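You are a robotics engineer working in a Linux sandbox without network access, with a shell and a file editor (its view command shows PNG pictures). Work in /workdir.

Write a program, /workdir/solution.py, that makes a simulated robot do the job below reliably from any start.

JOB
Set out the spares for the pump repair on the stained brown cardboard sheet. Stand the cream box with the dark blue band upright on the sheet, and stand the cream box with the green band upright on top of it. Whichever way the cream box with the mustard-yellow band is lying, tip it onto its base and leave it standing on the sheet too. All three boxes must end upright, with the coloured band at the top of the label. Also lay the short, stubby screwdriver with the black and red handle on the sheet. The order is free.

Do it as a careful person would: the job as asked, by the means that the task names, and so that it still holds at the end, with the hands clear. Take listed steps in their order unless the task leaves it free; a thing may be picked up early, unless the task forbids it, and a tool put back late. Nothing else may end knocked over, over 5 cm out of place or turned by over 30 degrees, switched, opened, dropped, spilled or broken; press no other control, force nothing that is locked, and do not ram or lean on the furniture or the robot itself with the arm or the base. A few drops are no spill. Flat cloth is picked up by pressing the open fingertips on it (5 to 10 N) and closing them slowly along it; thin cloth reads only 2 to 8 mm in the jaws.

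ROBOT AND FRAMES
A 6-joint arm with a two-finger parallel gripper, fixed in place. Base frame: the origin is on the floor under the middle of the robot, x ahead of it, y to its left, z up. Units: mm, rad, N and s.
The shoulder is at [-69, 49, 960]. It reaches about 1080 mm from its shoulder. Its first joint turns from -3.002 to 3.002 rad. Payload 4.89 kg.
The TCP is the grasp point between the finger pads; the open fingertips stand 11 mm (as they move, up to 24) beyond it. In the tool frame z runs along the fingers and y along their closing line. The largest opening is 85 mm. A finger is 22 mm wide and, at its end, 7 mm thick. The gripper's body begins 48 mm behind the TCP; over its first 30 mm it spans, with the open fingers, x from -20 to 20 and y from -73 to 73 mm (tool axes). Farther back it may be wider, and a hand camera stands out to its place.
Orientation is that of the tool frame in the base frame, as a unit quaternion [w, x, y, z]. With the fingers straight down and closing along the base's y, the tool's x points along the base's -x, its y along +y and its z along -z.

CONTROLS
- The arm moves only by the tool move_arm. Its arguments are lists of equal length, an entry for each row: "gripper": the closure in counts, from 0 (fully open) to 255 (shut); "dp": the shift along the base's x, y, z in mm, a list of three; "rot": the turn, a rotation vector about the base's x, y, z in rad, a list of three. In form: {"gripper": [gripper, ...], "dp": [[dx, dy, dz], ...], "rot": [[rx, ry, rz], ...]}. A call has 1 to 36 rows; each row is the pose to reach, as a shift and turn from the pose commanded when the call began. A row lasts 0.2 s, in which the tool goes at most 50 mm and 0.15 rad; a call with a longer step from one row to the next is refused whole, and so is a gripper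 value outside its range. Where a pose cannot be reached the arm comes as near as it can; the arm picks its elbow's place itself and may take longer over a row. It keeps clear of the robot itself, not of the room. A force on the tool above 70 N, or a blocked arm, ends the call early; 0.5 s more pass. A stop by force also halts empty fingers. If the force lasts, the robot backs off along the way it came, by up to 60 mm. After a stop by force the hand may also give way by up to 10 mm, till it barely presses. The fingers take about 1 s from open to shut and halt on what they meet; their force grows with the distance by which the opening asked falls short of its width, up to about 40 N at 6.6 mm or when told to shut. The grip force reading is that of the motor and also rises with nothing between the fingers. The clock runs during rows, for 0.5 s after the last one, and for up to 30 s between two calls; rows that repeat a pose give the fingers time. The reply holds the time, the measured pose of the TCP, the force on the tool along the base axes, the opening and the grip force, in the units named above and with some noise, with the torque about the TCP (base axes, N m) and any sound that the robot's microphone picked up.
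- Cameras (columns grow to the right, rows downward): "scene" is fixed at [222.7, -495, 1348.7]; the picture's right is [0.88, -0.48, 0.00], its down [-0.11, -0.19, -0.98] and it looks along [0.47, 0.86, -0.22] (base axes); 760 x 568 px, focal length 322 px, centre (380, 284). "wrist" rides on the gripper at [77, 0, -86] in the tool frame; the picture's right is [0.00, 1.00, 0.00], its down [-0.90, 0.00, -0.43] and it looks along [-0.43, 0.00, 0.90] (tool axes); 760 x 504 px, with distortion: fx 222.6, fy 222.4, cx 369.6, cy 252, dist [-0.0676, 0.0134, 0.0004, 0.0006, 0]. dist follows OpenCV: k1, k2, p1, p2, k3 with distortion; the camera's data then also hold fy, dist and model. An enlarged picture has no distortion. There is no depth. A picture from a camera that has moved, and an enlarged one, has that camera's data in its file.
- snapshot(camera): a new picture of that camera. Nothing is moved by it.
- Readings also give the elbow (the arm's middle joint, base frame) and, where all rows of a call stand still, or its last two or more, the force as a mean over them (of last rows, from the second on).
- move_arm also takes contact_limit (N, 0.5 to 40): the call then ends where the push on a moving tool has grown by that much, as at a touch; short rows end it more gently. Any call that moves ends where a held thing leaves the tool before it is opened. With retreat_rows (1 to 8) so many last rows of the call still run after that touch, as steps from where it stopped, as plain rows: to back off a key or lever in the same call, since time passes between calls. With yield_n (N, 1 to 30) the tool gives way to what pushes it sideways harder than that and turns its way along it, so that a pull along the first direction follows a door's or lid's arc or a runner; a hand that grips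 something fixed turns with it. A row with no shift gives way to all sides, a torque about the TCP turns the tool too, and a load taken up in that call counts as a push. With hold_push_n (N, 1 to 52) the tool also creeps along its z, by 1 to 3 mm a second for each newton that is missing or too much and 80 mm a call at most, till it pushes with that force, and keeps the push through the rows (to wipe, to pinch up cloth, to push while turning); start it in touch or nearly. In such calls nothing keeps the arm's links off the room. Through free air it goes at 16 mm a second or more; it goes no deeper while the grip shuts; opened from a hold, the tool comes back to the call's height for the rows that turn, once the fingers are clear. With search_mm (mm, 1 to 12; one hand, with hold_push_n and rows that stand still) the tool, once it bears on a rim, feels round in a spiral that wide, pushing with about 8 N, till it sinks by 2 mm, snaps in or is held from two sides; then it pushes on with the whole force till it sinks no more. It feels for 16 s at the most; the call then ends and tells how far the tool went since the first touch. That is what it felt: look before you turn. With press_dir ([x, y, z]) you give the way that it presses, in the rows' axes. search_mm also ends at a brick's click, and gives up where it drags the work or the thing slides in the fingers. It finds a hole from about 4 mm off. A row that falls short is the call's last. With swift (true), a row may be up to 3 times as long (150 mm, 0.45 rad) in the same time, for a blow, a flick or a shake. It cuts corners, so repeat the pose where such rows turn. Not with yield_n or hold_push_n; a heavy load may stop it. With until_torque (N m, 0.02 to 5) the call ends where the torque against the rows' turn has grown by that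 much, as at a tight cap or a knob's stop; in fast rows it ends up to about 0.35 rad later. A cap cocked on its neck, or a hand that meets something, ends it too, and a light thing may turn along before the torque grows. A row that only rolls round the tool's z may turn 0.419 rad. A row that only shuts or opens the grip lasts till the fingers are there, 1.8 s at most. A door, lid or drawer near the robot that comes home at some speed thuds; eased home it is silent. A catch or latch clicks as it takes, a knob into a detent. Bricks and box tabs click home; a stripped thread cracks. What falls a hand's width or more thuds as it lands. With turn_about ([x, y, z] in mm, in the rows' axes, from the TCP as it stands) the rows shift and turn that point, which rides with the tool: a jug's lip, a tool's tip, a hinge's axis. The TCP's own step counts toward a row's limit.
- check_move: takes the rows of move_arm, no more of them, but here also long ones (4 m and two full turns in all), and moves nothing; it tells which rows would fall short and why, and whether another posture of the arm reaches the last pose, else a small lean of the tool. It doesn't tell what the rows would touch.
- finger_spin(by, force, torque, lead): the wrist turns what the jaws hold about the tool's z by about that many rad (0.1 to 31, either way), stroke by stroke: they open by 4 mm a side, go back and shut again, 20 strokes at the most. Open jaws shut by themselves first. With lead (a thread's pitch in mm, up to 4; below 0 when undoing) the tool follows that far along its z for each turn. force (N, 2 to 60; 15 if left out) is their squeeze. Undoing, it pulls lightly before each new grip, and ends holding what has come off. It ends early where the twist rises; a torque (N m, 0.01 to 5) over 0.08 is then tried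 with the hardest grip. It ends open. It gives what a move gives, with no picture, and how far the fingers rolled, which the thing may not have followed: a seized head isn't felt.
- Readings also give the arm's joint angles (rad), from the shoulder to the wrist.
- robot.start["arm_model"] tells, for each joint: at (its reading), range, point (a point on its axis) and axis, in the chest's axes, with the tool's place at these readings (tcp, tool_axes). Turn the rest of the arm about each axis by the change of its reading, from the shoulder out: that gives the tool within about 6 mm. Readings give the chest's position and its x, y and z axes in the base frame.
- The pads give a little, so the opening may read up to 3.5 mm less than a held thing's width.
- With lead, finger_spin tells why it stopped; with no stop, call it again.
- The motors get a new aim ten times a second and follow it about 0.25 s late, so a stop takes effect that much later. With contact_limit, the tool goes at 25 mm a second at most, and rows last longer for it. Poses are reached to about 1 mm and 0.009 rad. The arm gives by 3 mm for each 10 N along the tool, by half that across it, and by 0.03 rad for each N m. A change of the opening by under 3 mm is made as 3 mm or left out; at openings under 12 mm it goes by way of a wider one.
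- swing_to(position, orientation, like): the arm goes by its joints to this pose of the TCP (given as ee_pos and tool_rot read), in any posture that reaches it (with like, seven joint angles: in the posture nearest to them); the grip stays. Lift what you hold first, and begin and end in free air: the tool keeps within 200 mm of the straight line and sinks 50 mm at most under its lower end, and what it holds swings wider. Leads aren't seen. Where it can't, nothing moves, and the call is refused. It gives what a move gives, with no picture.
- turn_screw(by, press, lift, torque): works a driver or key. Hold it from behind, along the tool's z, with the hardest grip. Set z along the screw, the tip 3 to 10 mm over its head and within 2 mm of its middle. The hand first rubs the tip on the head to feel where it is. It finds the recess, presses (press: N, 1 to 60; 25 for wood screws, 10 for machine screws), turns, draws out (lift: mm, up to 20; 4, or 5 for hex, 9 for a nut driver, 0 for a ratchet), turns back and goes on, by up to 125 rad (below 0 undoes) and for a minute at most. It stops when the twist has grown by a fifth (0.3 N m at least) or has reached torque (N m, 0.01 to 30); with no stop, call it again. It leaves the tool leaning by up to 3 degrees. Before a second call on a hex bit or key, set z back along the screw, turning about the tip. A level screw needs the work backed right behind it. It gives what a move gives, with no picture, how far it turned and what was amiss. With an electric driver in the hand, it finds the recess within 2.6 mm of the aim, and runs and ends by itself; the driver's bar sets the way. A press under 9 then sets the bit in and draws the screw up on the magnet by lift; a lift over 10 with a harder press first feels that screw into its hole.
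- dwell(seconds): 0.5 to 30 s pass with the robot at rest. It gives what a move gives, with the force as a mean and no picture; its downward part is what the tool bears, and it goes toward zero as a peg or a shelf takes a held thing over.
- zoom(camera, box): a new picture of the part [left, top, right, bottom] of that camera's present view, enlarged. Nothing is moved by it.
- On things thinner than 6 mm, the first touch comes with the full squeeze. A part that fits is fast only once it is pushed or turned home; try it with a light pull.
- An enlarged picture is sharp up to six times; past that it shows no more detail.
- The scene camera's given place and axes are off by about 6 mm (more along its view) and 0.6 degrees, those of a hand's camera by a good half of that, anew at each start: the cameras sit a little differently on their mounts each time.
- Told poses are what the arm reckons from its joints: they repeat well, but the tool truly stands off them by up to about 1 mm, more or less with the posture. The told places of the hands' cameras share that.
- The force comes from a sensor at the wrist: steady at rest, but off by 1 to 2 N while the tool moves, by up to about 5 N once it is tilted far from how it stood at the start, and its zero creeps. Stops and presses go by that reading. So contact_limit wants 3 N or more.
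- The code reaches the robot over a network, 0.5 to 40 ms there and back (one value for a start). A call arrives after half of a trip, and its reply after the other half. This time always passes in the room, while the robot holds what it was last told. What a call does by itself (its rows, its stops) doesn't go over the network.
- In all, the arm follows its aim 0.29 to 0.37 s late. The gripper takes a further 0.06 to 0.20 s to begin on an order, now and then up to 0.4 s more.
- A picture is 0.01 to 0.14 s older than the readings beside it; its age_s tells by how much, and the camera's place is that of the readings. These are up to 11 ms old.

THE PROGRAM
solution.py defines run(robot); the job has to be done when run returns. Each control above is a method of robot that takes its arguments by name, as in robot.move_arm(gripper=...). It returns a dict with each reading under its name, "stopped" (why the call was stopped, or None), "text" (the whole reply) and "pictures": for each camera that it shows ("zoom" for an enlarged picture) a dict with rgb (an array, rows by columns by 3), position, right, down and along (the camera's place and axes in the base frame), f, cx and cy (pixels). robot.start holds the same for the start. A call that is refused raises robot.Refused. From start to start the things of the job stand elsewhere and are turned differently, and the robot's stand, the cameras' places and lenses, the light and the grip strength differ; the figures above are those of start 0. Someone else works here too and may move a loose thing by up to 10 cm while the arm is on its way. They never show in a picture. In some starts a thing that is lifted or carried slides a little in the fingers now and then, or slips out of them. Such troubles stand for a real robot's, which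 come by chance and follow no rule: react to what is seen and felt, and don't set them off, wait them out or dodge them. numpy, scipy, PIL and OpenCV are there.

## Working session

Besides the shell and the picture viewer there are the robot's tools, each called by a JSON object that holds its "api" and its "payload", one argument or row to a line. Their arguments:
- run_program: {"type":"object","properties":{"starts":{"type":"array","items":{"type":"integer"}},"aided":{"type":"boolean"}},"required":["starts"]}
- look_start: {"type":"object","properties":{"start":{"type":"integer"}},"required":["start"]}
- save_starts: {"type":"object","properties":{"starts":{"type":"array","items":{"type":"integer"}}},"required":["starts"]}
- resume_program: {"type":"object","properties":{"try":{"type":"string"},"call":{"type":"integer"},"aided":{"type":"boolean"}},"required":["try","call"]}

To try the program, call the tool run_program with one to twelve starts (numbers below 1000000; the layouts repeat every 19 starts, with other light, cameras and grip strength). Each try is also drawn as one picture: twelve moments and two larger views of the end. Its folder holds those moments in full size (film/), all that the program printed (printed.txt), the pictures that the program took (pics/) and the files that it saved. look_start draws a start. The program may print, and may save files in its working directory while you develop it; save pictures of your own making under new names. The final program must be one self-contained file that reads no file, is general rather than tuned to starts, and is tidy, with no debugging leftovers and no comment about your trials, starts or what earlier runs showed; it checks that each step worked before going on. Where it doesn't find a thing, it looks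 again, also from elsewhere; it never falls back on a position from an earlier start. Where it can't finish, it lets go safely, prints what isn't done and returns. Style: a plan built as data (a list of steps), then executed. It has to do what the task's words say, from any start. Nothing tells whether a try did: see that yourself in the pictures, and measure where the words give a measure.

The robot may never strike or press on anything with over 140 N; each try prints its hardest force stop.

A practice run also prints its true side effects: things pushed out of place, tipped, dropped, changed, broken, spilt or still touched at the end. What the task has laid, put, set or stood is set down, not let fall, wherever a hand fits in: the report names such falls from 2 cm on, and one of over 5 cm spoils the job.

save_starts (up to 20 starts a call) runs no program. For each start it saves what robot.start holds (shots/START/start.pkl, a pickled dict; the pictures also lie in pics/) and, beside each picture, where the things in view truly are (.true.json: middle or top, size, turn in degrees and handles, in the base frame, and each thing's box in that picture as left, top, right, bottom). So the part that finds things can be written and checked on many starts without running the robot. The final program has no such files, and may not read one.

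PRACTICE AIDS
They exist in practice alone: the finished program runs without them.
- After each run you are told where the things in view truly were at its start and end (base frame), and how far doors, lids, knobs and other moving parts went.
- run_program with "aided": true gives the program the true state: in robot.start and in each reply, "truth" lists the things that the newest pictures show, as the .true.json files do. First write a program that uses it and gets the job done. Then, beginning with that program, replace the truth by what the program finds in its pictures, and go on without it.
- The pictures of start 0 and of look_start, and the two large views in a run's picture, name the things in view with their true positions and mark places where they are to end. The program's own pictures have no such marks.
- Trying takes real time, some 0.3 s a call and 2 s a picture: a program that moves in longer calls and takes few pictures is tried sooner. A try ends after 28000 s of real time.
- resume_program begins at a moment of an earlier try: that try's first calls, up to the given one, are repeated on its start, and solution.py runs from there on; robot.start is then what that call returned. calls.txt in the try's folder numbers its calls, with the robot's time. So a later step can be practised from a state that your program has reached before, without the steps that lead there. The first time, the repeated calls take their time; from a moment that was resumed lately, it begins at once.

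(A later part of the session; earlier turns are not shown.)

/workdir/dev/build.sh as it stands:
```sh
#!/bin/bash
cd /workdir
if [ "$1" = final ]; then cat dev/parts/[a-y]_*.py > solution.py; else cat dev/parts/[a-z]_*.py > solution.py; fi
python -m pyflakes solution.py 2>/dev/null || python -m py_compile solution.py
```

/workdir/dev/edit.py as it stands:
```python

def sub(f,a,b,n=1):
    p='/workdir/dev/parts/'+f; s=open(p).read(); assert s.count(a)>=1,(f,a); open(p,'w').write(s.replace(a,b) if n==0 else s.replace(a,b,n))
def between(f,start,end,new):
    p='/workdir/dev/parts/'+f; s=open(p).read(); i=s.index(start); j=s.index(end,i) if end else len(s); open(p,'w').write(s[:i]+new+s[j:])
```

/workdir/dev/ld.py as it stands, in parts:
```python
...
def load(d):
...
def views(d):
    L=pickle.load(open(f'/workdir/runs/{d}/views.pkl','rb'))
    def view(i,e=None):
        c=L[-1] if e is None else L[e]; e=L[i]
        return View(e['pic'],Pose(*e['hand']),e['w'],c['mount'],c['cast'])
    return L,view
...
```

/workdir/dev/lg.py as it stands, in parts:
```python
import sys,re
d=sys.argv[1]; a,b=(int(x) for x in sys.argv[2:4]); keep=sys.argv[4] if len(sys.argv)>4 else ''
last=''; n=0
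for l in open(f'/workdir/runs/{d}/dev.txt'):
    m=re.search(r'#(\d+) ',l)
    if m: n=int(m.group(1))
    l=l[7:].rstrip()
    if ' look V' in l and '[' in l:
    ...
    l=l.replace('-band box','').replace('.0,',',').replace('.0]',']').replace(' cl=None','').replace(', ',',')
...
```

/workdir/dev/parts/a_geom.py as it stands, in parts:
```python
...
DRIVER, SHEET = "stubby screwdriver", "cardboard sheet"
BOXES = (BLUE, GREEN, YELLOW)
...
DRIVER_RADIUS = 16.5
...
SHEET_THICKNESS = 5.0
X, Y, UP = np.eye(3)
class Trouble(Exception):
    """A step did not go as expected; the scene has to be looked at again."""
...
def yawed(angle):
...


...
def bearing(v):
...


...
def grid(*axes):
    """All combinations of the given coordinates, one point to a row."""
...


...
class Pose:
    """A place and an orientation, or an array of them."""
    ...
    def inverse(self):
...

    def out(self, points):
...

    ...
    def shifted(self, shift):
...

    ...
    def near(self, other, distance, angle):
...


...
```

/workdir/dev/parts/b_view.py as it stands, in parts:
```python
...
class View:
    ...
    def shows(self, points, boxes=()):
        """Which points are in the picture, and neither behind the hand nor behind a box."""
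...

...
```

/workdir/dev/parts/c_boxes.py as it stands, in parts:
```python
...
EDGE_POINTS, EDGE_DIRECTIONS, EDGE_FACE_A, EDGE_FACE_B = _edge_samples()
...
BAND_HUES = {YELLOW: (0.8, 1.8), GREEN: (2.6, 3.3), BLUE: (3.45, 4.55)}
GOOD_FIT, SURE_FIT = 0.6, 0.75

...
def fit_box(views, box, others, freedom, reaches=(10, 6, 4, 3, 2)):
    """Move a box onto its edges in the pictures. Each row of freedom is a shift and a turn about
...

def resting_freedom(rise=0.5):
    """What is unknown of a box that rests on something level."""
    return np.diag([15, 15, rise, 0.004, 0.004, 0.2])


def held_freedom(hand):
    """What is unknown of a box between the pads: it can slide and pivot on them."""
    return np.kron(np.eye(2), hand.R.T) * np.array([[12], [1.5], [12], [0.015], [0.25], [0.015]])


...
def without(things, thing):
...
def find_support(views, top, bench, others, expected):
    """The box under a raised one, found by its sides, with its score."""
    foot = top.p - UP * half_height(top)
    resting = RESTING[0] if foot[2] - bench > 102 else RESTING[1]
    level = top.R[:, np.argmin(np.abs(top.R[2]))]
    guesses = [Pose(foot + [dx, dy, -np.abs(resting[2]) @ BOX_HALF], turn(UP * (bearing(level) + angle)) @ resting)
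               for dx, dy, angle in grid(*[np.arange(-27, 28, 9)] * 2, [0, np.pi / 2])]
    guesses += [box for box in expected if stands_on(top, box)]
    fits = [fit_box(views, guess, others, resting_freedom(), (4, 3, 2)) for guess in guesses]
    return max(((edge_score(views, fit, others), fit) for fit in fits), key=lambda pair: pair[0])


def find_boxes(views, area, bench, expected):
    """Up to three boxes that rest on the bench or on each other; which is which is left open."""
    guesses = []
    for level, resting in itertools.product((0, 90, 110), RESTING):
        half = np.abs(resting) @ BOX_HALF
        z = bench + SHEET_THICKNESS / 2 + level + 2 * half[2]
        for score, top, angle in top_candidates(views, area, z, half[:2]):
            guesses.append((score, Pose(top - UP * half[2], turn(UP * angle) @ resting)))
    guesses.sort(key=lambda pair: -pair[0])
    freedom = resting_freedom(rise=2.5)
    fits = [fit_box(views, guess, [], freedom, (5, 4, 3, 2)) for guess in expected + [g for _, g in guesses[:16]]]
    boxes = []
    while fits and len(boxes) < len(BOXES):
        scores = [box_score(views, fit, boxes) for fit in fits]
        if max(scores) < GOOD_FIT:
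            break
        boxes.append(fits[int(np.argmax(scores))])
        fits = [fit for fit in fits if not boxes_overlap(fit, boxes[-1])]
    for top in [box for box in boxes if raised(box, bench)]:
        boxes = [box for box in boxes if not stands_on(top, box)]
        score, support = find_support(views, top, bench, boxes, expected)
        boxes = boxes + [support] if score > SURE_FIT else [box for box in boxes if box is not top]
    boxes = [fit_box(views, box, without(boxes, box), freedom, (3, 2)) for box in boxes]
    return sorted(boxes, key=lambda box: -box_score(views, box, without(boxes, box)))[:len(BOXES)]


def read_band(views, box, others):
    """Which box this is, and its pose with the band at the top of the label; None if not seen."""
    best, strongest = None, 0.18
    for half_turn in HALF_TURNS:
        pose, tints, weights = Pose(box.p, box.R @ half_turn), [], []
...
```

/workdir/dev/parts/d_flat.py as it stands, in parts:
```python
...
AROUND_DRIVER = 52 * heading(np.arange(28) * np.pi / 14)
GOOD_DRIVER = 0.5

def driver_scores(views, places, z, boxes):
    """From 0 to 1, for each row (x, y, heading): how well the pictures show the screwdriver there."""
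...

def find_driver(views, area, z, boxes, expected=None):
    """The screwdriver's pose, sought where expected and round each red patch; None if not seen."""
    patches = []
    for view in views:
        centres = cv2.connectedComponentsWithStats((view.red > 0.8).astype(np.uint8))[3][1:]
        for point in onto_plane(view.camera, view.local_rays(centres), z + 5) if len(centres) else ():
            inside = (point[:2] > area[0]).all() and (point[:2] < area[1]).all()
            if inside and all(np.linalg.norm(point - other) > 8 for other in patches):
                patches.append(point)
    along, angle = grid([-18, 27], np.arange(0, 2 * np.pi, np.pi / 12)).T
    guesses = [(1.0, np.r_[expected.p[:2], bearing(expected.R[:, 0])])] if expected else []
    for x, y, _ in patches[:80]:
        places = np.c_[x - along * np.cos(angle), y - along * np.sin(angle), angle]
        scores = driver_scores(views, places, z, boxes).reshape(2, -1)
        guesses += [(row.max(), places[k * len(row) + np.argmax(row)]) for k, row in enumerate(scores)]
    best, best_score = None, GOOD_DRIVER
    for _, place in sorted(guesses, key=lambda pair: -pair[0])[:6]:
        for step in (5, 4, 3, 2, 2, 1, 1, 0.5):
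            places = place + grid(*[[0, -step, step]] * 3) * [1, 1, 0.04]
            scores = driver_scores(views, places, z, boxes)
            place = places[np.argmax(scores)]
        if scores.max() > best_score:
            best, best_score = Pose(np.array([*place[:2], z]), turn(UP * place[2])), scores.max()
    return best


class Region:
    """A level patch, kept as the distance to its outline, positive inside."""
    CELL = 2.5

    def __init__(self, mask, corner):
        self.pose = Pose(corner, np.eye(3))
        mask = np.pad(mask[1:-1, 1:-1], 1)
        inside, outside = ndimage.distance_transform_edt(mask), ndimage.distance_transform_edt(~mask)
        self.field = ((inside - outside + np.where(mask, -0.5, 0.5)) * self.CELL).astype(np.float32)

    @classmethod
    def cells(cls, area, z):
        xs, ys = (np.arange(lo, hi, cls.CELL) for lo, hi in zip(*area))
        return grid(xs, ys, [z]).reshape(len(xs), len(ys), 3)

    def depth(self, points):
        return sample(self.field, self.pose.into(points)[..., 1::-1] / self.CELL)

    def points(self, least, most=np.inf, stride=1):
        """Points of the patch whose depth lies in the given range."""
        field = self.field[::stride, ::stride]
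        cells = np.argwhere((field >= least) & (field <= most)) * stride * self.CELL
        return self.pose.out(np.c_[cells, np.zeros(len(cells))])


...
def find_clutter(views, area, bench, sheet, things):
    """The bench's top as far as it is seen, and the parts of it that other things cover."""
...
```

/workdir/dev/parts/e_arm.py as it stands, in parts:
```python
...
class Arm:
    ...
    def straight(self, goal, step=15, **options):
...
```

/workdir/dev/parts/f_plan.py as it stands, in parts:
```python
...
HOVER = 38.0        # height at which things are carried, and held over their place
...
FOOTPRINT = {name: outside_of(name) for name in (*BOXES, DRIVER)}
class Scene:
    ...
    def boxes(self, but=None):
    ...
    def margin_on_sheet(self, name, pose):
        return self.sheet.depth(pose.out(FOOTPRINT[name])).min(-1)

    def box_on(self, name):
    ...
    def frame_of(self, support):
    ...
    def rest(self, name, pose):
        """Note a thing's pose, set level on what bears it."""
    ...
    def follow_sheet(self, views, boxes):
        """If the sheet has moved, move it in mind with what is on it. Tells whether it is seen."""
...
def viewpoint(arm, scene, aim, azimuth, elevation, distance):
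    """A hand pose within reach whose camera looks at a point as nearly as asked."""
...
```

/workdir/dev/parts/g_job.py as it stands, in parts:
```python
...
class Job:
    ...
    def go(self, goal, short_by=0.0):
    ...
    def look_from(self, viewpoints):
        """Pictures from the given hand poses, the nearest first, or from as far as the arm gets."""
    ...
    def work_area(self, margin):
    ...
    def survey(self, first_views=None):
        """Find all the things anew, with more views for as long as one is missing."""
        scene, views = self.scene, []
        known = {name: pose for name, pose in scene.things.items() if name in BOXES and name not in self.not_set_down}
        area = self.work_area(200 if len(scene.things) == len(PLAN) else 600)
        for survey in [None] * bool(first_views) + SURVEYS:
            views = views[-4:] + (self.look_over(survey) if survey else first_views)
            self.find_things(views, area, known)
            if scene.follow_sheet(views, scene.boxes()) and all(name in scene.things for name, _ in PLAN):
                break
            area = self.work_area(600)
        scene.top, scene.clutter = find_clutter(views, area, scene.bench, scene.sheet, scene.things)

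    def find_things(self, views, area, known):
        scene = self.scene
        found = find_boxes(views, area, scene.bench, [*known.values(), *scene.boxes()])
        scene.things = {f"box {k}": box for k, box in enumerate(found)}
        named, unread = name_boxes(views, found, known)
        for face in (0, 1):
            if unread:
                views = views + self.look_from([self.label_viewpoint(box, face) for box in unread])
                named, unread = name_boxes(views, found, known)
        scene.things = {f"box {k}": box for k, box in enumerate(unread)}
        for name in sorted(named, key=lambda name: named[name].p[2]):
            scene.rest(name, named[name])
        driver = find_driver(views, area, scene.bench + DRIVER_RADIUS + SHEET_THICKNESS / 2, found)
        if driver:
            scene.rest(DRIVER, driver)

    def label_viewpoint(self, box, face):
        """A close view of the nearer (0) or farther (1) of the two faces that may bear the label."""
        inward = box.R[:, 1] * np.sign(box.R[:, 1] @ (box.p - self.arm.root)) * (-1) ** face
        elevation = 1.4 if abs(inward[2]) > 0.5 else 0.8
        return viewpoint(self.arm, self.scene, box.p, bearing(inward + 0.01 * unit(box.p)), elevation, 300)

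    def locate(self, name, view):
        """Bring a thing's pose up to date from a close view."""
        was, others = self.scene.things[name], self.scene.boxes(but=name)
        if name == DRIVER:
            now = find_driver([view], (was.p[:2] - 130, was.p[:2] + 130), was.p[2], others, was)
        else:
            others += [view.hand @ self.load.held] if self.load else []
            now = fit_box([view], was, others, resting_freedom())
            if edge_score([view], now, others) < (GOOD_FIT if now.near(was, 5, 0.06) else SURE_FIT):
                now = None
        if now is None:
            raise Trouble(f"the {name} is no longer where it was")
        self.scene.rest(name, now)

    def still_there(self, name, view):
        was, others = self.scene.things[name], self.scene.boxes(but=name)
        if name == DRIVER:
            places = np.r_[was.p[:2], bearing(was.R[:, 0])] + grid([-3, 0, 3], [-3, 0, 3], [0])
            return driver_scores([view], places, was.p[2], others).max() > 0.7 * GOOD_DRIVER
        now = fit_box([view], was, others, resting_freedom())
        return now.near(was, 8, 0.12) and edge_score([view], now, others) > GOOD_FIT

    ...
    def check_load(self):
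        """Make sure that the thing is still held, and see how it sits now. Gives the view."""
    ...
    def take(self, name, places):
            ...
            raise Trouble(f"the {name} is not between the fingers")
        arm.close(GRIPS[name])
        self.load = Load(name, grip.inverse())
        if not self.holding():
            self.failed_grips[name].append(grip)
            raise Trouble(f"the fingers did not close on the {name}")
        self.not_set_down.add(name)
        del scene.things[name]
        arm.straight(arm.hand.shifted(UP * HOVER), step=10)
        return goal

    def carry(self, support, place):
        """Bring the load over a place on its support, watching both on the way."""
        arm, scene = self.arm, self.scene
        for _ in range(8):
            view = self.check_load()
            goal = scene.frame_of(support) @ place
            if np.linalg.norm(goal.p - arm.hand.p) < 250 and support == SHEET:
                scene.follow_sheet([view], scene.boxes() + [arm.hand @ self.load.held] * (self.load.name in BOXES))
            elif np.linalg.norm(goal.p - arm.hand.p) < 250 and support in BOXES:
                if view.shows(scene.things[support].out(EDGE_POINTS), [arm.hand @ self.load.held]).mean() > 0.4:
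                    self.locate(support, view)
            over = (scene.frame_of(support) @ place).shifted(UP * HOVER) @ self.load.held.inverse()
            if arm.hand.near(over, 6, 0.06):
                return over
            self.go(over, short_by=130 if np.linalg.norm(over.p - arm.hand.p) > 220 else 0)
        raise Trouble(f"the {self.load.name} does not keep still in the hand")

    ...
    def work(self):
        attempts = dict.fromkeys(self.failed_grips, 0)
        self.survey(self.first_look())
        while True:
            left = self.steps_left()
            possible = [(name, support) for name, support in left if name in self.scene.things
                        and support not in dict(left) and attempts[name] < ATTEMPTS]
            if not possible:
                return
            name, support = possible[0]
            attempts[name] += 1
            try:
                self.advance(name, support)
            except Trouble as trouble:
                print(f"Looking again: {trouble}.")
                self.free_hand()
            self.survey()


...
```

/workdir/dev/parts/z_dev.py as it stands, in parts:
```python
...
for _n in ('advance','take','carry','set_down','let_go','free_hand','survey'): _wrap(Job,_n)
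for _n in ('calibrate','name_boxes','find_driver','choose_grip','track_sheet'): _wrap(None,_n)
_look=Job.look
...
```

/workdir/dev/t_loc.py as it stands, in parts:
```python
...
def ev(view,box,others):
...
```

```bash
cd /workdir; python - <<'E'
exec(open('/workdir/dev/edit.py').read())
between('c_boxes.py','def resting_freedom(','def held_freedom','')
sub('c_boxes.py','GOOD_FIT, SURE_FIT = 0.6, 0.75','''RESTING_FREEDOM = np.diag([15, 15, 2.5, 0.004, 0.004, 0.2])     # what is unknown of a box at rest
GOOD_FIT, SURE_FIT = 0.6, 0.75''')
sub('c_boxes.py','    freedom = resting_freedom(rise=2.5)\n','')
sub('c_boxes.py','resting_freedom()','RESTING_FREEDOM',0)
sub('c_boxes.py','''    fits = [fit_box(views, guess, [], freedom, (5, 4, 3, 2)) for guess in expected + [g for _, g in guesses[:16]]]''',
'''    fits = [fit_box(views, guess, [], RESTING_FREEDOM, (5, 4, 3, 2))
            for guess in expected + [guess for _, guess in guesses[:16]]]''')
sub('c_boxes.py','without(boxes, box), freedom, (3, 2))','without(boxes, box), RESTING_FREEDOM, (3, 2))')
sub('g_job.py','resting_freedom()','RESTING_FREEDOM',0)
sub('z_dev.py','resting_freedom()','RESTING_FREEDOM',0)
sub('d_flat.py','GOOD_DRIVER = 0.5','MAYBE_DRIVER, SURE_DRIVER = 0.35, 0.58')
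between('d_flat.py','def find_driver(','    patches = []','''def driver_sightings(views, area, z, boxes, expected=None):
    """Where the screwdriver may lie, as (score, pose) with the likeliest first. It is sought round
    each red patch, and where it is expected, which is given a little credit."""
''')
between('d_flat.py','    guesses = [(1.0, np.r_[expected','class Region','''    guesses = []
    for x, y, _ in patches[:80]:
        places = np.c_[x - along * np.cos(angle), y - along * np.sin(angle), angle]
        scores = driver_scores(views, places, z, boxes).reshape(2, -1)
        guesses += [(row.max(), places[k * len(row) + np.argmax(row)]) for k, row in enumerate(scores)]
    starts = [place for _, place in sorted(guesses, key=lambda pair: -pair[0])[:8]]
    fits = []
    for place in starts + ([np.r_[expected.p[:2], bearing(expected.R[:, 0])]] if expected else []):
        for step in (5, 4, 3, 2, 2, 1, 1, 0.5):
            places = place + grid(*[[0, -step, step]] * 3) * [1, 1, 0.04]
            scores = driver_scores(views, places, z, boxes)
            place = places[np.argmax(scores)]
        pose = Pose(np.array([*place[:2], z]), yawed(place[2]))
        fits.append((scores.max() + (0.08 if expected and pose.near(expected, 12, 0.4) else 0), pose))
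    sightings = []
    for score, pose in sorted(fits, key=lambda pair: -pair[0]):
        if score > MAYBE_DRIVER and all(np.linalg.norm(pose.p - other.p) > 70 for _, other in sightings):
            sightings.append((score, pose))
    return sightings


def driver_near(view, was, boxes):
    """The screwdriver's pose from a close view of where it was; None if it is not there."""
    sightings = driver_sightings([view], (was.p[:2] - 130, was.p[:2] + 130), was.p[2], boxes, was)
    return sightings[0][1] if sightings and sightings[0][0] > SURE_DRIVER else None


''')
between('g_job.py','        driver = find_driver(views, area','    def label_viewpoint','''
    def find_driver(self, views, area, expected):
        """Find the screwdriver; what is only faintly like it is looked at closely."""
        scene = self.scene
        z = scene.bench + DRIVER_RADIUS + SHEET_THICKNESS / 2
        for score, pose in driver_sightings(views, area, z, scene.boxes(), expected)[:3]:
            if score < SURE_DRIVER + 0.1:
                close = viewpoint(self.arm, scene, pose.p, bearing(pose.p - self.arm.root), 1.5, 280)
                pose = driver_near(self.look_from([close])[0], pose, scene.boxes())
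            if pose:
                return scene.rest(DRIVER, pose)

''')
sub('g_job.py','def find_things(self','def find_boxes(self')
sub('g_job.py','''            self.find_things(views, area, known)
''','''            self.find_boxes(views, area, known)
            self.find_driver(views, area, driver)
''')
sub('g_job.py','''        area = self.work_area(200 if''','''        driver = None if DRIVER in self.not_set_down else scene.things.get(DRIVER)
        area = self.work_area(200 if''')
sub('g_job.py','now = find_driver([view], (was.p[:2] - 130, was.p[:2] + 130), was.p[2], others, was)','now = driver_near(view, was, others)')
sub('g_job.py','> 0.7 * GOOD_DRIVER','> MAYBE_DRIVER')
sub('g_job.py','''        arm.straight(arm.hand.shifted(UP * HOVER), step=10)
        return goal
''','''        arm.straight(arm.hand.shifted(UP * HOVER), step=10)
        self.check_load()
        if not self.load.held.near(grip.inverse(), 15, 0.3):
            raise Trouble(f"the {name} has slid in the fingers")
        return goal
''')
between('g_job.py','''        for _ in range(8):
            view = self.check_load()''','''        raise Trouble(f"the {self.load.name} does not keep still in the hand")''','''        for _ in range(8):
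            over = (scene.frame_of(support) @ place).shifted(UP * HOVER) @ self.load.held.inverse()
            if arm.hand.near(over, 6, 0.06):
                return over
            self.go(over, short_by=130 if np.linalg.norm(over.p - arm.hand.p) > 220 else 0)
            view = self.check_load()
            held = [arm.hand @ self.load.held] * (self.load.name in BOXES)
            if support == SHEET:
                scene.follow_sheet([view], scene.boxes() + held)
            elif support and view.shows(scene.things[support].out(EDGE_POINTS), held).mean() > 0.4:
                self.locate(support, view)
''')
sub('z_dev.py',"'find_driver','choose_grip'","'driver_sightings','choose_grip'")
E
sed -i 's/resting_freedom([0-9.r]*)/RESTING_FREEDOM/g' dev/t_b7.py dev/t_b8.py dev/t_s1.py; python dev/t_b7.py | grep supp; dev/build.sh; sed -n '/def survey/,/def label_viewpoint/p' dev/parts/g_job.py
```

```text
   support 0.8875818750708024 [-0.04392778  0.96882232 -1.59987513]
   support 0.6574264440915263 [19.85268945 -8.83684364  0.12952647]
   support 0.8972261791501752 [-0.61667143  0.52887539  1.29123649]
   support 0.9131089292709714 [ 1.26562824  1.24576592 -0.1434579 ]
   support 0.9179708064720883 [ 0.17827335 -1.96516418 -2.89561327]
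    def survey(self, first_views=None):
        """Find all the things anew, with more views for as long as one is missing."""
        scene, views = self.scene, []
        known = {name: pose for name, pose in scene.things.items() if name in BOXES and name not in self.not_set_down}
        driver = None if DRIVER in self.not_set_down else scene.things.get(DRIVER)
        area = self.work_area(200 if len(scene.things) == len(PLAN) else 600)
        for survey in [None] * bool(first_views) + SURVEYS:
            views = views[-4:] + (self.look_over(survey) if survey else first_views)
            self.find_boxes(views, area, known)
            self.find_driver(views, area, driver)
            if scene.follow_sheet(views, scene.boxes()) and all(name in scene.things for name, _ in PLAN):
                break
            area = self.work_area(600)
        scene.top, scene.clutter = find_clutter(views, area, scene.bench, scene.sheet, scene.things)

    def find_boxes(self, views, area, known):
        scene = self.scene
        found = find_boxes(views, area, scene.bench, [*known.values(), *scene.boxes()])
        scene.things = {f"box {k}": box for k, box in enumerate(found)}
        named, unread = name_boxes(views, found, known)
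        for face in (0, 1):
            if unread:
                views = views + self.look_from([self.label_viewpoint(box, face) for box in unread])
                named, unread = name_boxes(views, found, known)
        scene.things = {f"box {k}": box for k, box in enumerate(unread)}
        for name in sorted(named, key=lambda name: named[name].p[2]):
            scene.rest(name, named[name])

    def find_driver(self, views, area, expected):
        """Find the screwdriver; what is only faintly like it is looked at closely."""
        scene = self.scene
        z = scene.bench + DRIVER_RADIUS + SHEET_THICKNESS / 2
        for score, pose in driver_sightings(views, area, z, scene.boxes(), expected)[:3]:
            if score < SURE_DRIVER + 0.1:
                close = viewpoint(self.arm, scene, pose.p, bearing(pose.p - self.arm.root), 1.5, 280)
                pose = driver_near(self.look_from([close])[0], pose, scene.boxes())
            if pose:
                return scene.rest(DRIVER, pose)

    def label_viewpoint(self, box, face):
```

{"api": "run_program", "payload": {
  "starts": [0,11,12,16,17,18,20,21,22,23,24,25],
  "aided": true
}}

```text
start 0: the program ran to its end; ended at 327 s after 162 calls; force stops 0; side effects: none; picture: runs/018_start0/film.png
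truly, at the start (base frame, mm): gasket set box middle [414.0, 717.0, 925.0], turned -45.0 degrees; oily cardboard sheet middle [681.0, 318.0, 764.0], turned -45.0 degrees; fuel filter box middle [403.0, 728.0, 815.0], turned -45.0 degrees; pump diaphragm box middle [485.0, 646.0, 805.0], turned -47.0 degrees; stubby screwdriver middle [766.0, 681.0, 776.0], turned 100.0 degrees
truly, at the end (base frame, mm): gasket set box middle [661.0, 248.0, 821.0], turned -60.0 degrees; oily cardboard sheet middle [681.0, 318.0, 764.0], turned -45.0 degrees; fuel filter box middle [661.0, 248.0, 931.0], turned -60.0 degrees; pump diaphragm box middle [589.0, 363.0, 820.0], turned -60.0 degrees
truly, parts that move: oily pump rocker arm turns from 0 (shut) to 13 (open) degrees: -0 at the start, -0 to -0 on the way, -0 at the end; oily pump priming lever turns from 0 (shut) to 16 (open) degrees: -0 at the start, -0 to -0 on the way, -0 at the end
Looking again: the stubby screwdriver is not between the fingers.
Looking again: the arm stopped short: stopped in row 9: the held thing left the tool; the commanded pose is now the measured one.
Looking again: the arm stopped short: stopped in row 14: the held thing left the tool; the commanded pose is now the measured one.
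All the spares are set out.

start 11: the program ran to its end; ended at 298 s after 155 calls; force stops 0; side effects: none; picture: runs/018_start11/film.png
truly, at the start (base frame, mm): gasket set box middle [308.0, 682.0, 925.0], turned -45.0 degrees; oily cardboard sheet middle [575.0, 282.0, 764.0], turned -45.0 degrees; fuel filter box middle [297.0, 693.0, 815.0], turned -45.0 degrees; pump diaphragm box middle [379.0, 611.0, 805.0], turned -47.0 degrees; stubby screwdriver middle [567.0, 610.0, 776.0], turned 66.0 degrees
truly, at the end (base frame, mm): gasket set box middle [549.0, 209.0, 821.0], turned -50.0 degrees; oily cardboard sheet middle [575.0, 282.0, 764.0], turned -45.0 degrees; fuel filter box middle [548.0, 213.0, 931.0], turned -50.0 degrees; pump diaphragm box middle [478.0, 319.0, 820.0], turned -60.0 degrees
truly, parts that move: oily pump rocker arm turns from 0 (shut) to 13 (open) degrees: -0 at the start, -0 to -0 on the way, -0 at the end; oily pump priming lever turns from 0 (shut) to 16 (open) degrees: -0 at the start, -0 to -0 on the way, -0 at the end
Looking again: the arm stopped short: stopped in row 16: the held thing left the tool; the commanded pose is now the measured one.
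Looking again: the arm stopped short: stopped in row 4: the held thing left the tool; the commanded pose is now the measured one.
Looking again: the yellow-band box is no longer where it was.
All the spares are set out.

start 12: the program ran to its end; ended at 218 s after 112 calls; force stops 0; side effects: none; picture: runs/018_start12/film.png
truly, at the start (base frame, mm): gasket set box middle [379.0, 682.0, 925.0], turned -45.0 degrees; oily cardboard sheet middle [645.0, 282.0, 764.0], turned -45.0 degrees; fuel filter box middle [367.0, 693.0, 815.0], turned -45.0 degrees; pump diaphragm box middle [450.0, 611.0, 805.0], turned -47.0 degrees; stubby screwdriver middle [720.0, 691.0, 776.0], turned 169.0 degrees
truly, at the end (base frame, mm): gasket set box middle [619.0, 221.0, 821.0], turned -60.0 degrees; oily cardboard sheet middle [645.0, 283.0, 764.0], turned -45.0 degrees; fuel filter box middle [619.0, 222.0, 931.0], turned -60.0 degrees; pump diaphragm box middle [548.0, 334.0, 820.0], turned -61.0 degrees
truly, parts that move: oily pump rocker arm turns from 0 (shut) to 13 (open) degrees: -0 at the start, -0 to -0 on the way, -0 at the end; oily pump priming lever turns from 0 (shut) to 16 (open) degrees: -0 at the start, -0 to -0 on the way, -0 at the end
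All the spares are set out.

start 16: the program ran to its end; ended at 286 s after 144 calls; force stops 0; side effects: none; picture: runs/018_start16/film.png
truly, at the start (base frame, mm): gasket set box middle [414.0, 576.0, 925.0], turned -45.0 degrees; oily cardboard sheet middle [681.0, 176.0, 764.0], turned -45.0 degrees; fuel filter box middle [403.0, 587.0, 815.0], turned -45.0 degrees; pump diaphragm box middle [485.0, 505.0, 805.0], turned -47.0 degrees; stubby screwdriver middle [708.0, 453.0, 776.0], turned 62.0 degrees
truly, at the end (base frame, mm): gasket set box middle [660.0, 111.0, 821.0], turned -60.0 degrees; oily cardboard sheet middle [681.0, 176.0, 764.0], turned -45.0 degrees; fuel filter box middle [661.0, 111.0, 931.0], turned -60.0 degrees; pump diaphragm box middle [589.0, 223.0, 820.0], turned -60.0 degrees
truly, parts that move: oily pump rocker arm turns from 0 (shut) to 13 (open) degrees: -0 at the start, -0 to -0 on the way, -0 at the end; oily pump priming lever turns from 0 (shut) to 16 (open) degrees: -0 at the start, -0 to -0 on the way, -0 at the end
Looking again: the arm stopped short: stopped in row 4: the held thing left the tool; the commanded pose is now the measured one.
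Looking again: the green-band box has slid in the fingers.
All the spares are set out.

start 17: the program ran to its end; ended at 214 s after 110 calls; force stops 0; side effects: none; picture: runs/018_start17/film.png
truly, at the start (base frame, mm): gasket set box middle [308.0, 611.0, 925.0], turned -45.0 degrees; oily cardboard sheet middle [575.0, 212.0, 764.0], turned -45.0 degrees; fuel filter box middle [297.0, 622.0, 815.0], turned -45.0 degrees; pump diaphragm box middle [379.0, 540.0, 805.0], turned -47.0 degrees; stubby screwdriver middle [637.0, 637.0, 776.0], turned 157.0 degrees
truly, at the end (base frame, mm): gasket set box middle [550.0, 150.0, 821.0], turned -60.0 degrees; oily cardboard sheet middle [575.0, 212.0, 764.0], turned -45.0 degrees; fuel filter box middle [550.0, 150.0, 931.0], turned -61.0 degrees; pump diaphragm box middle [488.0, 264.0, 820.0], turned -60.0 degrees
truly, parts that move: oily pump rocker arm turns from 0 (shut) to 13 (open) degrees: -0 at the start, -0 to -0 on the way, -0 at the end; oily pump priming lever turns from 0 (shut) to 16 (open) degrees: -0 at the start, -0 to -0 on the way, -0 at the end
All the spares are set out.

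start 18: the program ran to its end; ended at 209 s after 104 calls; force stops 0; side effects: none; picture: runs/018_start18/film.png
truly, at the start (base frame, mm): gasket set box middle [414.0, 576.0, 925.0], turned -45.0 degrees; oily cardboard sheet middle [681.0, 176.0, 764.0], turned -45.0 degrees; fuel filter box middle [403.0, 587.0, 815.0], turned -45.0 degrees; pump diaphragm box middle [485.0, 505.0, 805.0], turned -47.0 degrees; stubby screwdriver middle [881.0, 491.0, 776.0], turned -25.0 degrees
truly, at the end (base frame, mm): gasket set box middle [671.0, 121.0, 821.0], turned -90.0 degrees; oily cardboard sheet middle [681.0, 176.0, 764.0], turned -45.0 degrees; fuel filter box middle [672.0, 120.0, 931.0], turned -90.0 degrees; pump diaphragm box middle [640.0, 263.0, 820.0], turned -62.0 degrees; stubby screwdriver middle [576.0, 192.0, 781.0], turned 121.0 degrees
truly, parts that move: oily pump rocker arm turns from 0 (shut) to 13 (open) degrees: -0 at the start, -0 to -0 on the way, -0 at the end; oily pump priming lever turns from 0 (shut) to 16 (open) degrees: -0 at the start, -0 to -0 on the way, -0 at the end
All the spares are set out.

start 20: the program ran to its end; ended at 224 s after 118 calls; force stops 0; side effects: none; picture: runs/018_start20/film.png
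truly, at the start (base frame, mm): gasket set box middle [273.0, 576.0, 925.0], turned -45.0 degrees; oily cardboard sheet middle [539.0, 176.0, 764.0], turned -45.0 degrees; fuel filter box middle [262.0, 587.0, 815.0], turned -45.0 degrees; pump diaphragm box middle [344.0, 505.0, 805.0], turned -47.0 degrees; stubby screwdriver middle [734.0, 441.0, 776.0], turned 26.0 degrees
truly, at the end (base frame, mm): gasket set box middle [510.0, 111.0, 821.0], turned -50.0 degrees; oily cardboard sheet middle [540.0, 176.0, 764.0], turned -45.0 degrees; fuel filter box middle [510.0, 112.0, 931.0], turned -50.0 degrees; pump diaphragm box middle [448.0, 233.0, 820.0], turned -50.0 degrees; stubby screwdriver middle [547.0, 224.0, 782.0], turned 120.0 degrees
truly, parts that move: oily pump rocker arm turns from 0 (shut) to 13 (open) degrees: -0 at the start, -0 to -0 on the way, -0 at the end; oily pump priming lever turns from 0 (shut) to 16 (open) degrees: -0 at the start, -0 to -0 on the way, -0 at the end
All the spares are set out.

start 21: the program ran to its end; ended at 258 s after 135 calls; force stops 0; side effects: none; picture: runs/018_start21/film.png
truly, at the start (base frame, mm): gasket set box middle [414.0, 576.0, 925.0], turned -45.0 degrees; oily cardboard sheet middle [681.0, 176.0, 764.0], turned -45.0 degrees; fuel filter box middle [403.0, 587.0, 815.0], turned -45.0 degrees; pump diaphragm box middle [485.0, 505.0, 805.0], turned -47.0 degrees; stubby screwdriver middle [609.0, 445.0, 776.0], turned 68.0 degrees
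truly, at the end (base frame, mm): gasket set box middle [659.0, 113.0, 821.0], turned -60.0 degrees; oily cardboard sheet middle [681.0, 176.0, 764.0], turned -45.0 degrees; fuel filter box middle [659.0, 112.0, 931.0], turned -60.0 degrees; pump diaphragm box middle [588.0, 225.0, 820.0], turned -61.0 degrees; stubby screwdriver middle [686.0, 223.0, 782.0], turned 121.0 degrees
truly, parts that move: oily pump rocker arm turns from 0 (shut) to 13 (open) degrees: -0 at the start, -0 to -0 on the way, -0 at the end; oily pump priming lever turns from 0 (shut) to 16 (open) degrees: -0 at the start, -0 to -0 on the way, -0 at the end
Looking again: the arm stopped short: stopped in row 8: the held thing left the tool; the commanded pose is now the measured one.
All the spares are set out.

start 22: the program ran to its end; ended at 254 s after 131 calls; force stops 0; side effects: none; picture: runs/018_start22/film.png
truly, at the start (base frame, mm): gasket set box middle [414.0, 646.0, 925.0], turned -45.0 degrees; oily cardboard sheet middle [681.0, 247.0, 764.0], turned -45.0 degrees; fuel filter box middle [403.0, 658.0, 815.0], turned -45.0 degrees; pump diaphragm box middle [485.0, 576.0, 805.0], turned -47.0 degrees; stubby screwdriver middle [664.0, 678.0, 776.0], turned 40.0 degrees
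truly, at the end (base frame, mm): gasket set box middle [660.0, 178.0, 821.0], turned -60.0 degrees; oily cardboard sheet middle [681.0, 247.0, 764.0], turned -45.0 degrees; fuel filter box middle [661.0, 179.0, 931.0], turned -60.0 degrees; pump diaphragm box middle [589.0, 292.0, 820.0], turned -60.0 degrees
truly, parts that move: oily pump rocker arm turns from 0 (shut) to 13 (open) degrees: -0 at the start, -0 to -0 on the way, -0 at the end; oily pump priming lever turns from 0 (shut) to 16 (open) degrees: -0 at the start, -0 to -0 on the way, -0 at the end
Looking again: the arm stopped short: stopped in row 10: the held thing left the tool; the commanded pose is now the measured one.
All the spares are set out.

start 23: the program ran to its end; ended at 247 s after 123 calls; force stops 0; side effects: none; picture: runs/018_start23/film.png
truly, at the start (base frame, mm): gasket set box middle [414.0, 576.0, 925.0], turned -45.0 degrees; oily cardboard sheet middle [681.0, 176.0, 764.0], turned -45.0 degrees; fuel filter box middle [403.0, 587.0, 815.0], turned -45.0 degrees; pump diaphragm box middle [485.0, 505.0, 805.0], turned -47.0 degrees; stubby screwdriver middle [671.0, 630.0, 776.0], turned -89.0 degrees
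truly, at the end (base frame, mm): gasket set box middle [671.0, 118.0, 821.0], turned -100.0 degrees; oily cardboard sheet middle [681.0, 177.0, 764.0], turned -45.0 degrees; fuel filter box middle [670.0, 118.0, 931.0], turned -100.0 degrees; pump diaphragm box middle [642.0, 262.0, 820.0], turned -70.0 degrees; stubby screwdriver middle [586.0, 184.0, 782.0], turned 119.0 degrees
truly, parts that move: oily pump rocker arm turns from 0 (shut) to 13 (open) degrees: -0 at the start, -0 to -0 on the way, -0 at the end
Looking again: the arm stopped short: stopped in row 11: the held thing left the tool; the commanded pose is now the measured one.
All the spares are set out.

start 24: the program ran to its end; ended at 285 s after 144 calls; force stops 0; side effects: none; picture: runs/018_start24/film.png
truly, at the start (base frame, mm): gasket set box middle [414.0, 717.0, 925.0], turned -45.0 degrees; oily cardboard sheet middle [681.0, 318.0, 764.0], turned -45.0 degrees; fuel filter box middle [403.0, 728.0, 815.0], turned -45.0 degrees; pump diaphragm box middle [485.0, 646.0, 805.0], turned -47.0 degrees; stubby screwdriver middle [797.0, 514.0, 776.0], turned -3.0 degrees
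truly, at the end (base frame, mm): gasket set box middle [669.0, 250.0, 821.0], turned -70.0 degrees; oily cardboard sheet middle [681.0, 318.0, 764.0], turned -45.0 degrees; fuel filter box middle [670.0, 249.0, 932.0], turned -71.0 degrees; pump diaphragm box middle [598.0, 364.0, 820.0], turned -60.0 degrees
truly, parts that move: oily pump rocker arm turns from 0 (shut) to 13 (open) degrees: -0 at the start, -0 to -0 on the way, -0 at the end; oily pump priming lever turns from 0 (shut) to 16 (open) degrees: -0 at the start, -0 to -0 on the way, -0 at the end
Looking again: the arm stopped short: stopped in row 4: the held thing left the tool; the commanded pose is now the measured one.
Looking again: the stubby screwdriver is not between the fingers.
All the spares are set out.

start 25: the program ran to its end; ended at 254 s after 129 calls; force stops 0; side effects: none; picture: runs/018_start25/film.png
truly, at the start (base frame, mm): gasket set box middle [308.0, 540.0, 925.0], turned -45.0 degrees; oily cardboard sheet middle [575.0, 141.0, 764.0], turned -45.0 degrees; fuel filter box middle [297.0, 552.0, 815.0], turned -45.0 degrees; pump diaphragm box middle [379.0, 469.0, 805.0], turned -47.0 degrees; stubby screwdriver middle [597.0, 490.0, 776.0], turned -111.0 degrees
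truly, at the end (base frame, mm): gasket set box middle [570.0, 81.0, 821.0], turned -90.0 degrees; oily cardboard sheet middle [575.0, 141.0, 764.0], turned -45.0 degrees; fuel filter box middle [570.0, 80.0, 931.0], turned -90.0 degrees; pump diaphragm box middle [538.0, 223.0, 820.0], turned -70.0 degrees; stubby screwdriver middle [477.0, 154.0, 782.0], turned 120.0 degrees
truly, parts that move: oily pump rocker arm turns from 0 (shut) to 13 (open) degrees: -0 at the start, -0 to -0 on the way, -0 at the end; oily pump priming lever turns from 0 (shut) to 16 (open) degrees: -0 at the start, -0 to -0 on the way, -0 at the end
Looking again: the green-band box has slid in the fingers.
All the spares are set out.
```

```bash
cd /workdir; cat > dev/chk.py <<'E'
import sys,re,glob,numpy as np
for d in sorted(sum([glob.glob(f'/workdir/runs/{a}_*') for a in sys.argv[1:]],[])):
    T={}; ev=[]; name=None; pend=None; lastp=None
    for l in open(d+'/dev.txt'):
        m=re.search(r'> take \[(\w+)',l)
        if m: name={'blue':'gasket','green':'fuel f','yellow':'pump d','stubby':'stubby'}[m.group(1)]
        m=re.search(r' p=(\[.*?\])',l)
        if m: lastp=eval(m.group(1))
        if ' look V' in l and '[' in l:
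            for t in eval('['+l.split(' [',1)[1]): T[t[0]]=t[1:]
        if 'left the tool' in l or 'passed its' in l: pend=(name,[round(x) for x in lastp],T[name][0])
        if pend and 'track_sheet' in l:
            t=T[pend[0]]; ev.append(f'slip {pend[0]} hand {pend[1]} -> {[round(x) for x in t[0]]} tilt {t[2]:.0f}'); pend=None
    s=np.array(T['oily c'][0]); r=lambda n:(np.array(T[n][0])-s).round().astype(int).tolist()+[round(T[n][2])]
    print(d.split('/')[-1],'drv',r('stubby'),'yel',r('pump d'),'grn',r('fuel f'),*ev,sep=' ')
E
python dev/chk.py 017 018
```

```text
017_start10 drv [-4, 54, 18, 1] yel [-92, 43, 56, 1] grn [-21, -69, 167, 1]
017_start13 drv [8, 47, 18, 1] yel [-94, 59, 56, 1] grn [-31, -64, 167, 1] slip pump d hand [437, 479, 878] -> [422, 496, 805] tilt 90 slip fuel f hand [333, 585, 887] -> [328, 586, 815] tilt 0
017_start14 drv [-26, 106, 17, 1] yel [-99, 43, 56, 1] grn [-27, -69, 167, 1]
017_start15 drv [6, 49, 18, 1] yel [-91, 48, 56, 1] grn [-19, -64, 167, 1] slip pump d hand [442, 350, 942] -> [447, 344, 805] tilt 90
017_start6 drv [13, 52, 18, 1] yel [-82, 48, 56, 1] grn [-26, -59, 167, 1]
017_start9 drv [-3, 54, 18, 1] yel [-91, 43, 56, 1] grn [-21, -68, 167, 1]
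018_start0 drv [4, 43, 18, 22] yel [-92, 45, 56, 1] grn [-20, -70, 167, 1] slip stubby hand [711, 550, 830] -> [708, 669, 776] tilt 22 slip fuel f hand [614, 523, 920] -> [559, 578, 815] tilt 0
018_start11 drv [-1, 40, 18, 1] yel [-97, 37, 56, 1] grn [-27, -69, 167, 1] slip gasket hand [382, 393, 893] -> [331, 448, 815] tilt 0 slip pump d hand [402, 583, 881] -> [382, 602, 805] tilt 90
018_start12 drv [1, 50, 18, 1] yel [-97, 51, 56, 1] grn [-26, -61, 167, 1]
018_start16 drv [5, 46, 18, 1] yel [-92, 47, 56, 1] grn [-20, -65, 167, 1] slip stubby hand [696, 429, 823] -> [707, 456, 776] tilt 0
018_start17 drv [5, 43, 18, 64] yel [-87, 52, 56, 1] grn [-25, -62, 167, 1]
018_start18 drv [-105, 16, 17, 1] yel [-41, 87, 56, 1] grn [-9, -56, 167, 1]
018_start20 drv [7, 48, 18, 1] yel [-92, 57, 56, 1] grn [-30, -64, 167, 1]
018_start21 drv [5, 47, 18, 1] yel [-93, 49, 56, 1] grn [-22, -64, 167, 1] slip fuel f hand [518, 473, 903] -> [473, 519, 815] tilt 0
018_start22 drv [5, 44, 18, 1] yel [-92, 45, 56, 1] grn [-20, -68, 167, 1] slip gasket hand [434, 463, 938] -> [423, 505, 815] tilt 0
018_start23 drv [-95, 7, 18, 1] yel [-39, 85, 56, 1] grn [-11, -59, 167, 1] slip fuel f hand [441, 367, 887] -> [435, 430, 815] tilt 0
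018_start24 drv [8, 54, 18, 22] yel [-83, 46, 56, 1] grn [-11, -69, 168, 1] slip stubby hand [771, 515, 821] -> [795, 517, 776] tilt 0
018_start25 drv [-98, 13, 18, 1] yel [-37, 82, 56, 1] grn [-5, -61, 167, 1]
```

```bash
cd /workdir; python dev/lg.py 018_start17 8 200 'stubby|cl=|let_go|w=3' | head -30 | cut -c1-170; echo; python dev/lg.py 018_start24 8 200 'look.*stubby|let_go|free_h|advance' | head -30 | cut -c1-170; grep -l 'tipped' runs/*/*.txt; ls runs/018_start17; python - <<'E'
import pickle
L=pickle.load(open('/workdir/runs/018_start17/views.pkl','rb'))
for e in L[::-1]:
    t=[t for t in e['truth'] if t['name'].startswith('stubby')]
    if t: print(t); break
E
```

```text
> advance [stubby screwdriver,cardboard sheet]
> take [stubby screwdriver,[<220 poses>,<arr>]]
   #14 look V6 [('stubby',[619,575,776],127,68)]
   #16 look V7 [('stubby',[618,573,776],127,64)]
   #18 t=49.7 rows=12 cl=5 p=[632.5,551.4,784.5] F=[-0.4,0.3,0.4] w=52.5/0.0 q7=1.424
   #20 t=51.6 rows=3 p=[632.5,551.5,784.6] F=[-0.6,0.5,0.2] w=35.7/17.8 q7=1.424
   #21 t=53.0 rows=4 p=[632.8,551.6,822.5] F=[0.2,-0.1,-1] w=35.7/17.9 q7=1.424
   #22 look V9 [('stubby',[618,573,814],126,64)]
   #23 t=56.8 rows=11 p=[607.9,357.1,828.4] F=[-0.1,0.3,-0.7] w=35.7/17.7 q7=1.342
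   #24 look V10 [('stubby',[596,380,821],118,64)]
   #25 t=60.1 rows=8 p=[590,229.6,827.3] F=[-0.4,0.6,-0.6] w=35.7/17.3 q7=1.229
   #26 look V11 [('stubby',[580,254,819],113,64)]
   #27 t=61.0 rows=1 p=[589.9,229.9,822.1] F=[-0.3,0.1,-0.7] w=35.7/17.1 q7=1.22
   #28 t=64.0 rows=15 cl=4 p=[590,229.8,790.4] F=[-0.1,0.5,-0.2] w=35.7/17.5 q7=1.227 ['stopped in row 13: the force on the tool changed by as much as was ask']
   #29 look V12 [('stubby',[580,254,783],113,64)]
> let_go []
   #33 look V13 [('stubby',[580,255,782],113,64)]
   #41 t=91.2 rows=11 cl=5 p=[307.9,610.3,961.1] F=[0,0.1,0.1] w=84.9/0.1 q7=1.766
   #53 t=111.1 rows=15 cl=4 p=[549.8,150.5,865.9] F=[-0.4,0.1,-0.2] w=68.4/12.0 q7=1.082 ['stopped in row 13: the force on the tool changed by as much as was ask']
> let_go []
   #66 t=137.7 rows=11 cl=5 p=[402.7,513.7,841.3] F=[-1,2.4,1.5] w=84.9/0.1 q7=1.21
   #78 t=156.5 rows=15 cl=4 p=[469.5,296.5,857.1] F=[1.4,-1.8,-1.2] w=68.7/11.6 q7=1.845 ['stopped in row 13: the force on the tool changed by as much as was ask']
> let_go []
   #91 t=180.6 rows=12 cl=5 p=[297.8,622.3,850.2] F=[-0.5,0.4,0.2] w=85.2/0.0 q7=-1.347
   #101 t=199.2 rows=15 cl=4 p=[550.7,149,977.4] F=[0,0.2,-1.4] w=69.3/7.0 q7=-2.063 ['stopped in row 13: the force on the tool changed by as much as was ask']
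> let_go []

> advance [stubby screwdriver,cardboard sheet]
> free_hand []
> let_go []
   #25 look V8 [('stubby',[795,517,776],-1,0)]
> advance [stubby screwdriver,cardboard sheet]
   #36 look V13 [('stubby',[792,426,776],5,22)]
> free_hand []
> let_go []
> advance [stubby screwdriver,cardboard sheet]
   #56 look V20 [('stubby',[792,426,814],5,22)]
   #58 look V21 [('stubby',[690,371,819],118,22)]
   #61 look V22 [('stubby',[689,371,782],118,21)]
> let_go []
   #65 look V23 [('stubby',[689,372,782],118,22)]
> advance [blue,cardboard sheet]
> let_go []
> advance [yellow,cardboard sheet]
> let_go []
> advance [green,blue]
> let_go []
calls.txt
dev.txt
film
film.png
pics
printed.txt
solution.py
views.pkl
[{'name': 'stubby screwdriver', 'centre': [580.0, 255.0, 782.0], 'size': [95.0, 36.0, 33.0], 'yaw': 113.0, 'tilt': 64, 'foot_top_z': [755.0, 809.0], 'handles': [[590.0, 231.0, 784.0]]}]
```

```bash
cd /workdir; python - <<'E'
exec(open('/workdir/dev/edit.py').read())
sub('f_plan.py','''        return self.sheet.depth(pose.out(FOOTPRINT[name])).min(-1)
''','''        """How far a thing is from the sheet's edge, or from the bench's if the sheet overhangs it."""
        outline = pose.out(FOOTPRINT[name])
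        return np.minimum(self.sheet.depth(outline), self.top.depth(outline) + 10).min(-1)
''')
sub('g_job.py','''        scene.top, scene.clutter = find_clutter(views, area, scene.bench, scene.sheet, scene.things)
''','''        top, scene.clutter = find_clutter(views, area, scene.bench, scene.sheet, scene.things)
        scene.top = scene.top or top
''')
sub('g_job.py','''            name, support = possible[0]
''','''            name, support = min(possible, key=lambda step: attempts[step[0]] // 3)
''')
E
dev/build.sh; for d in runs/0{09,10,17,18}_*; do python - $d <<'E'
import sys,re
c=[]
for l in open(sys.argv[1]+'/dev.txt'):
    m=re.search(r"\('oily c', (\[.*?\]), ([-\d.]+)",l)
    if m: c.append(eval(m.group(1))+[float(m.group(2))])
if max(abs(c[0][0]-c[-1][0]),abs(c[0][1]-c[-1][1]))>8: print(sys.argv[1],c[0],c[-1])
E
done
```

```text
runs/010_start6 [575.0, 141.0, 764.0, -45.0] [609.0, 111.0, 764.0, -57.0]
```

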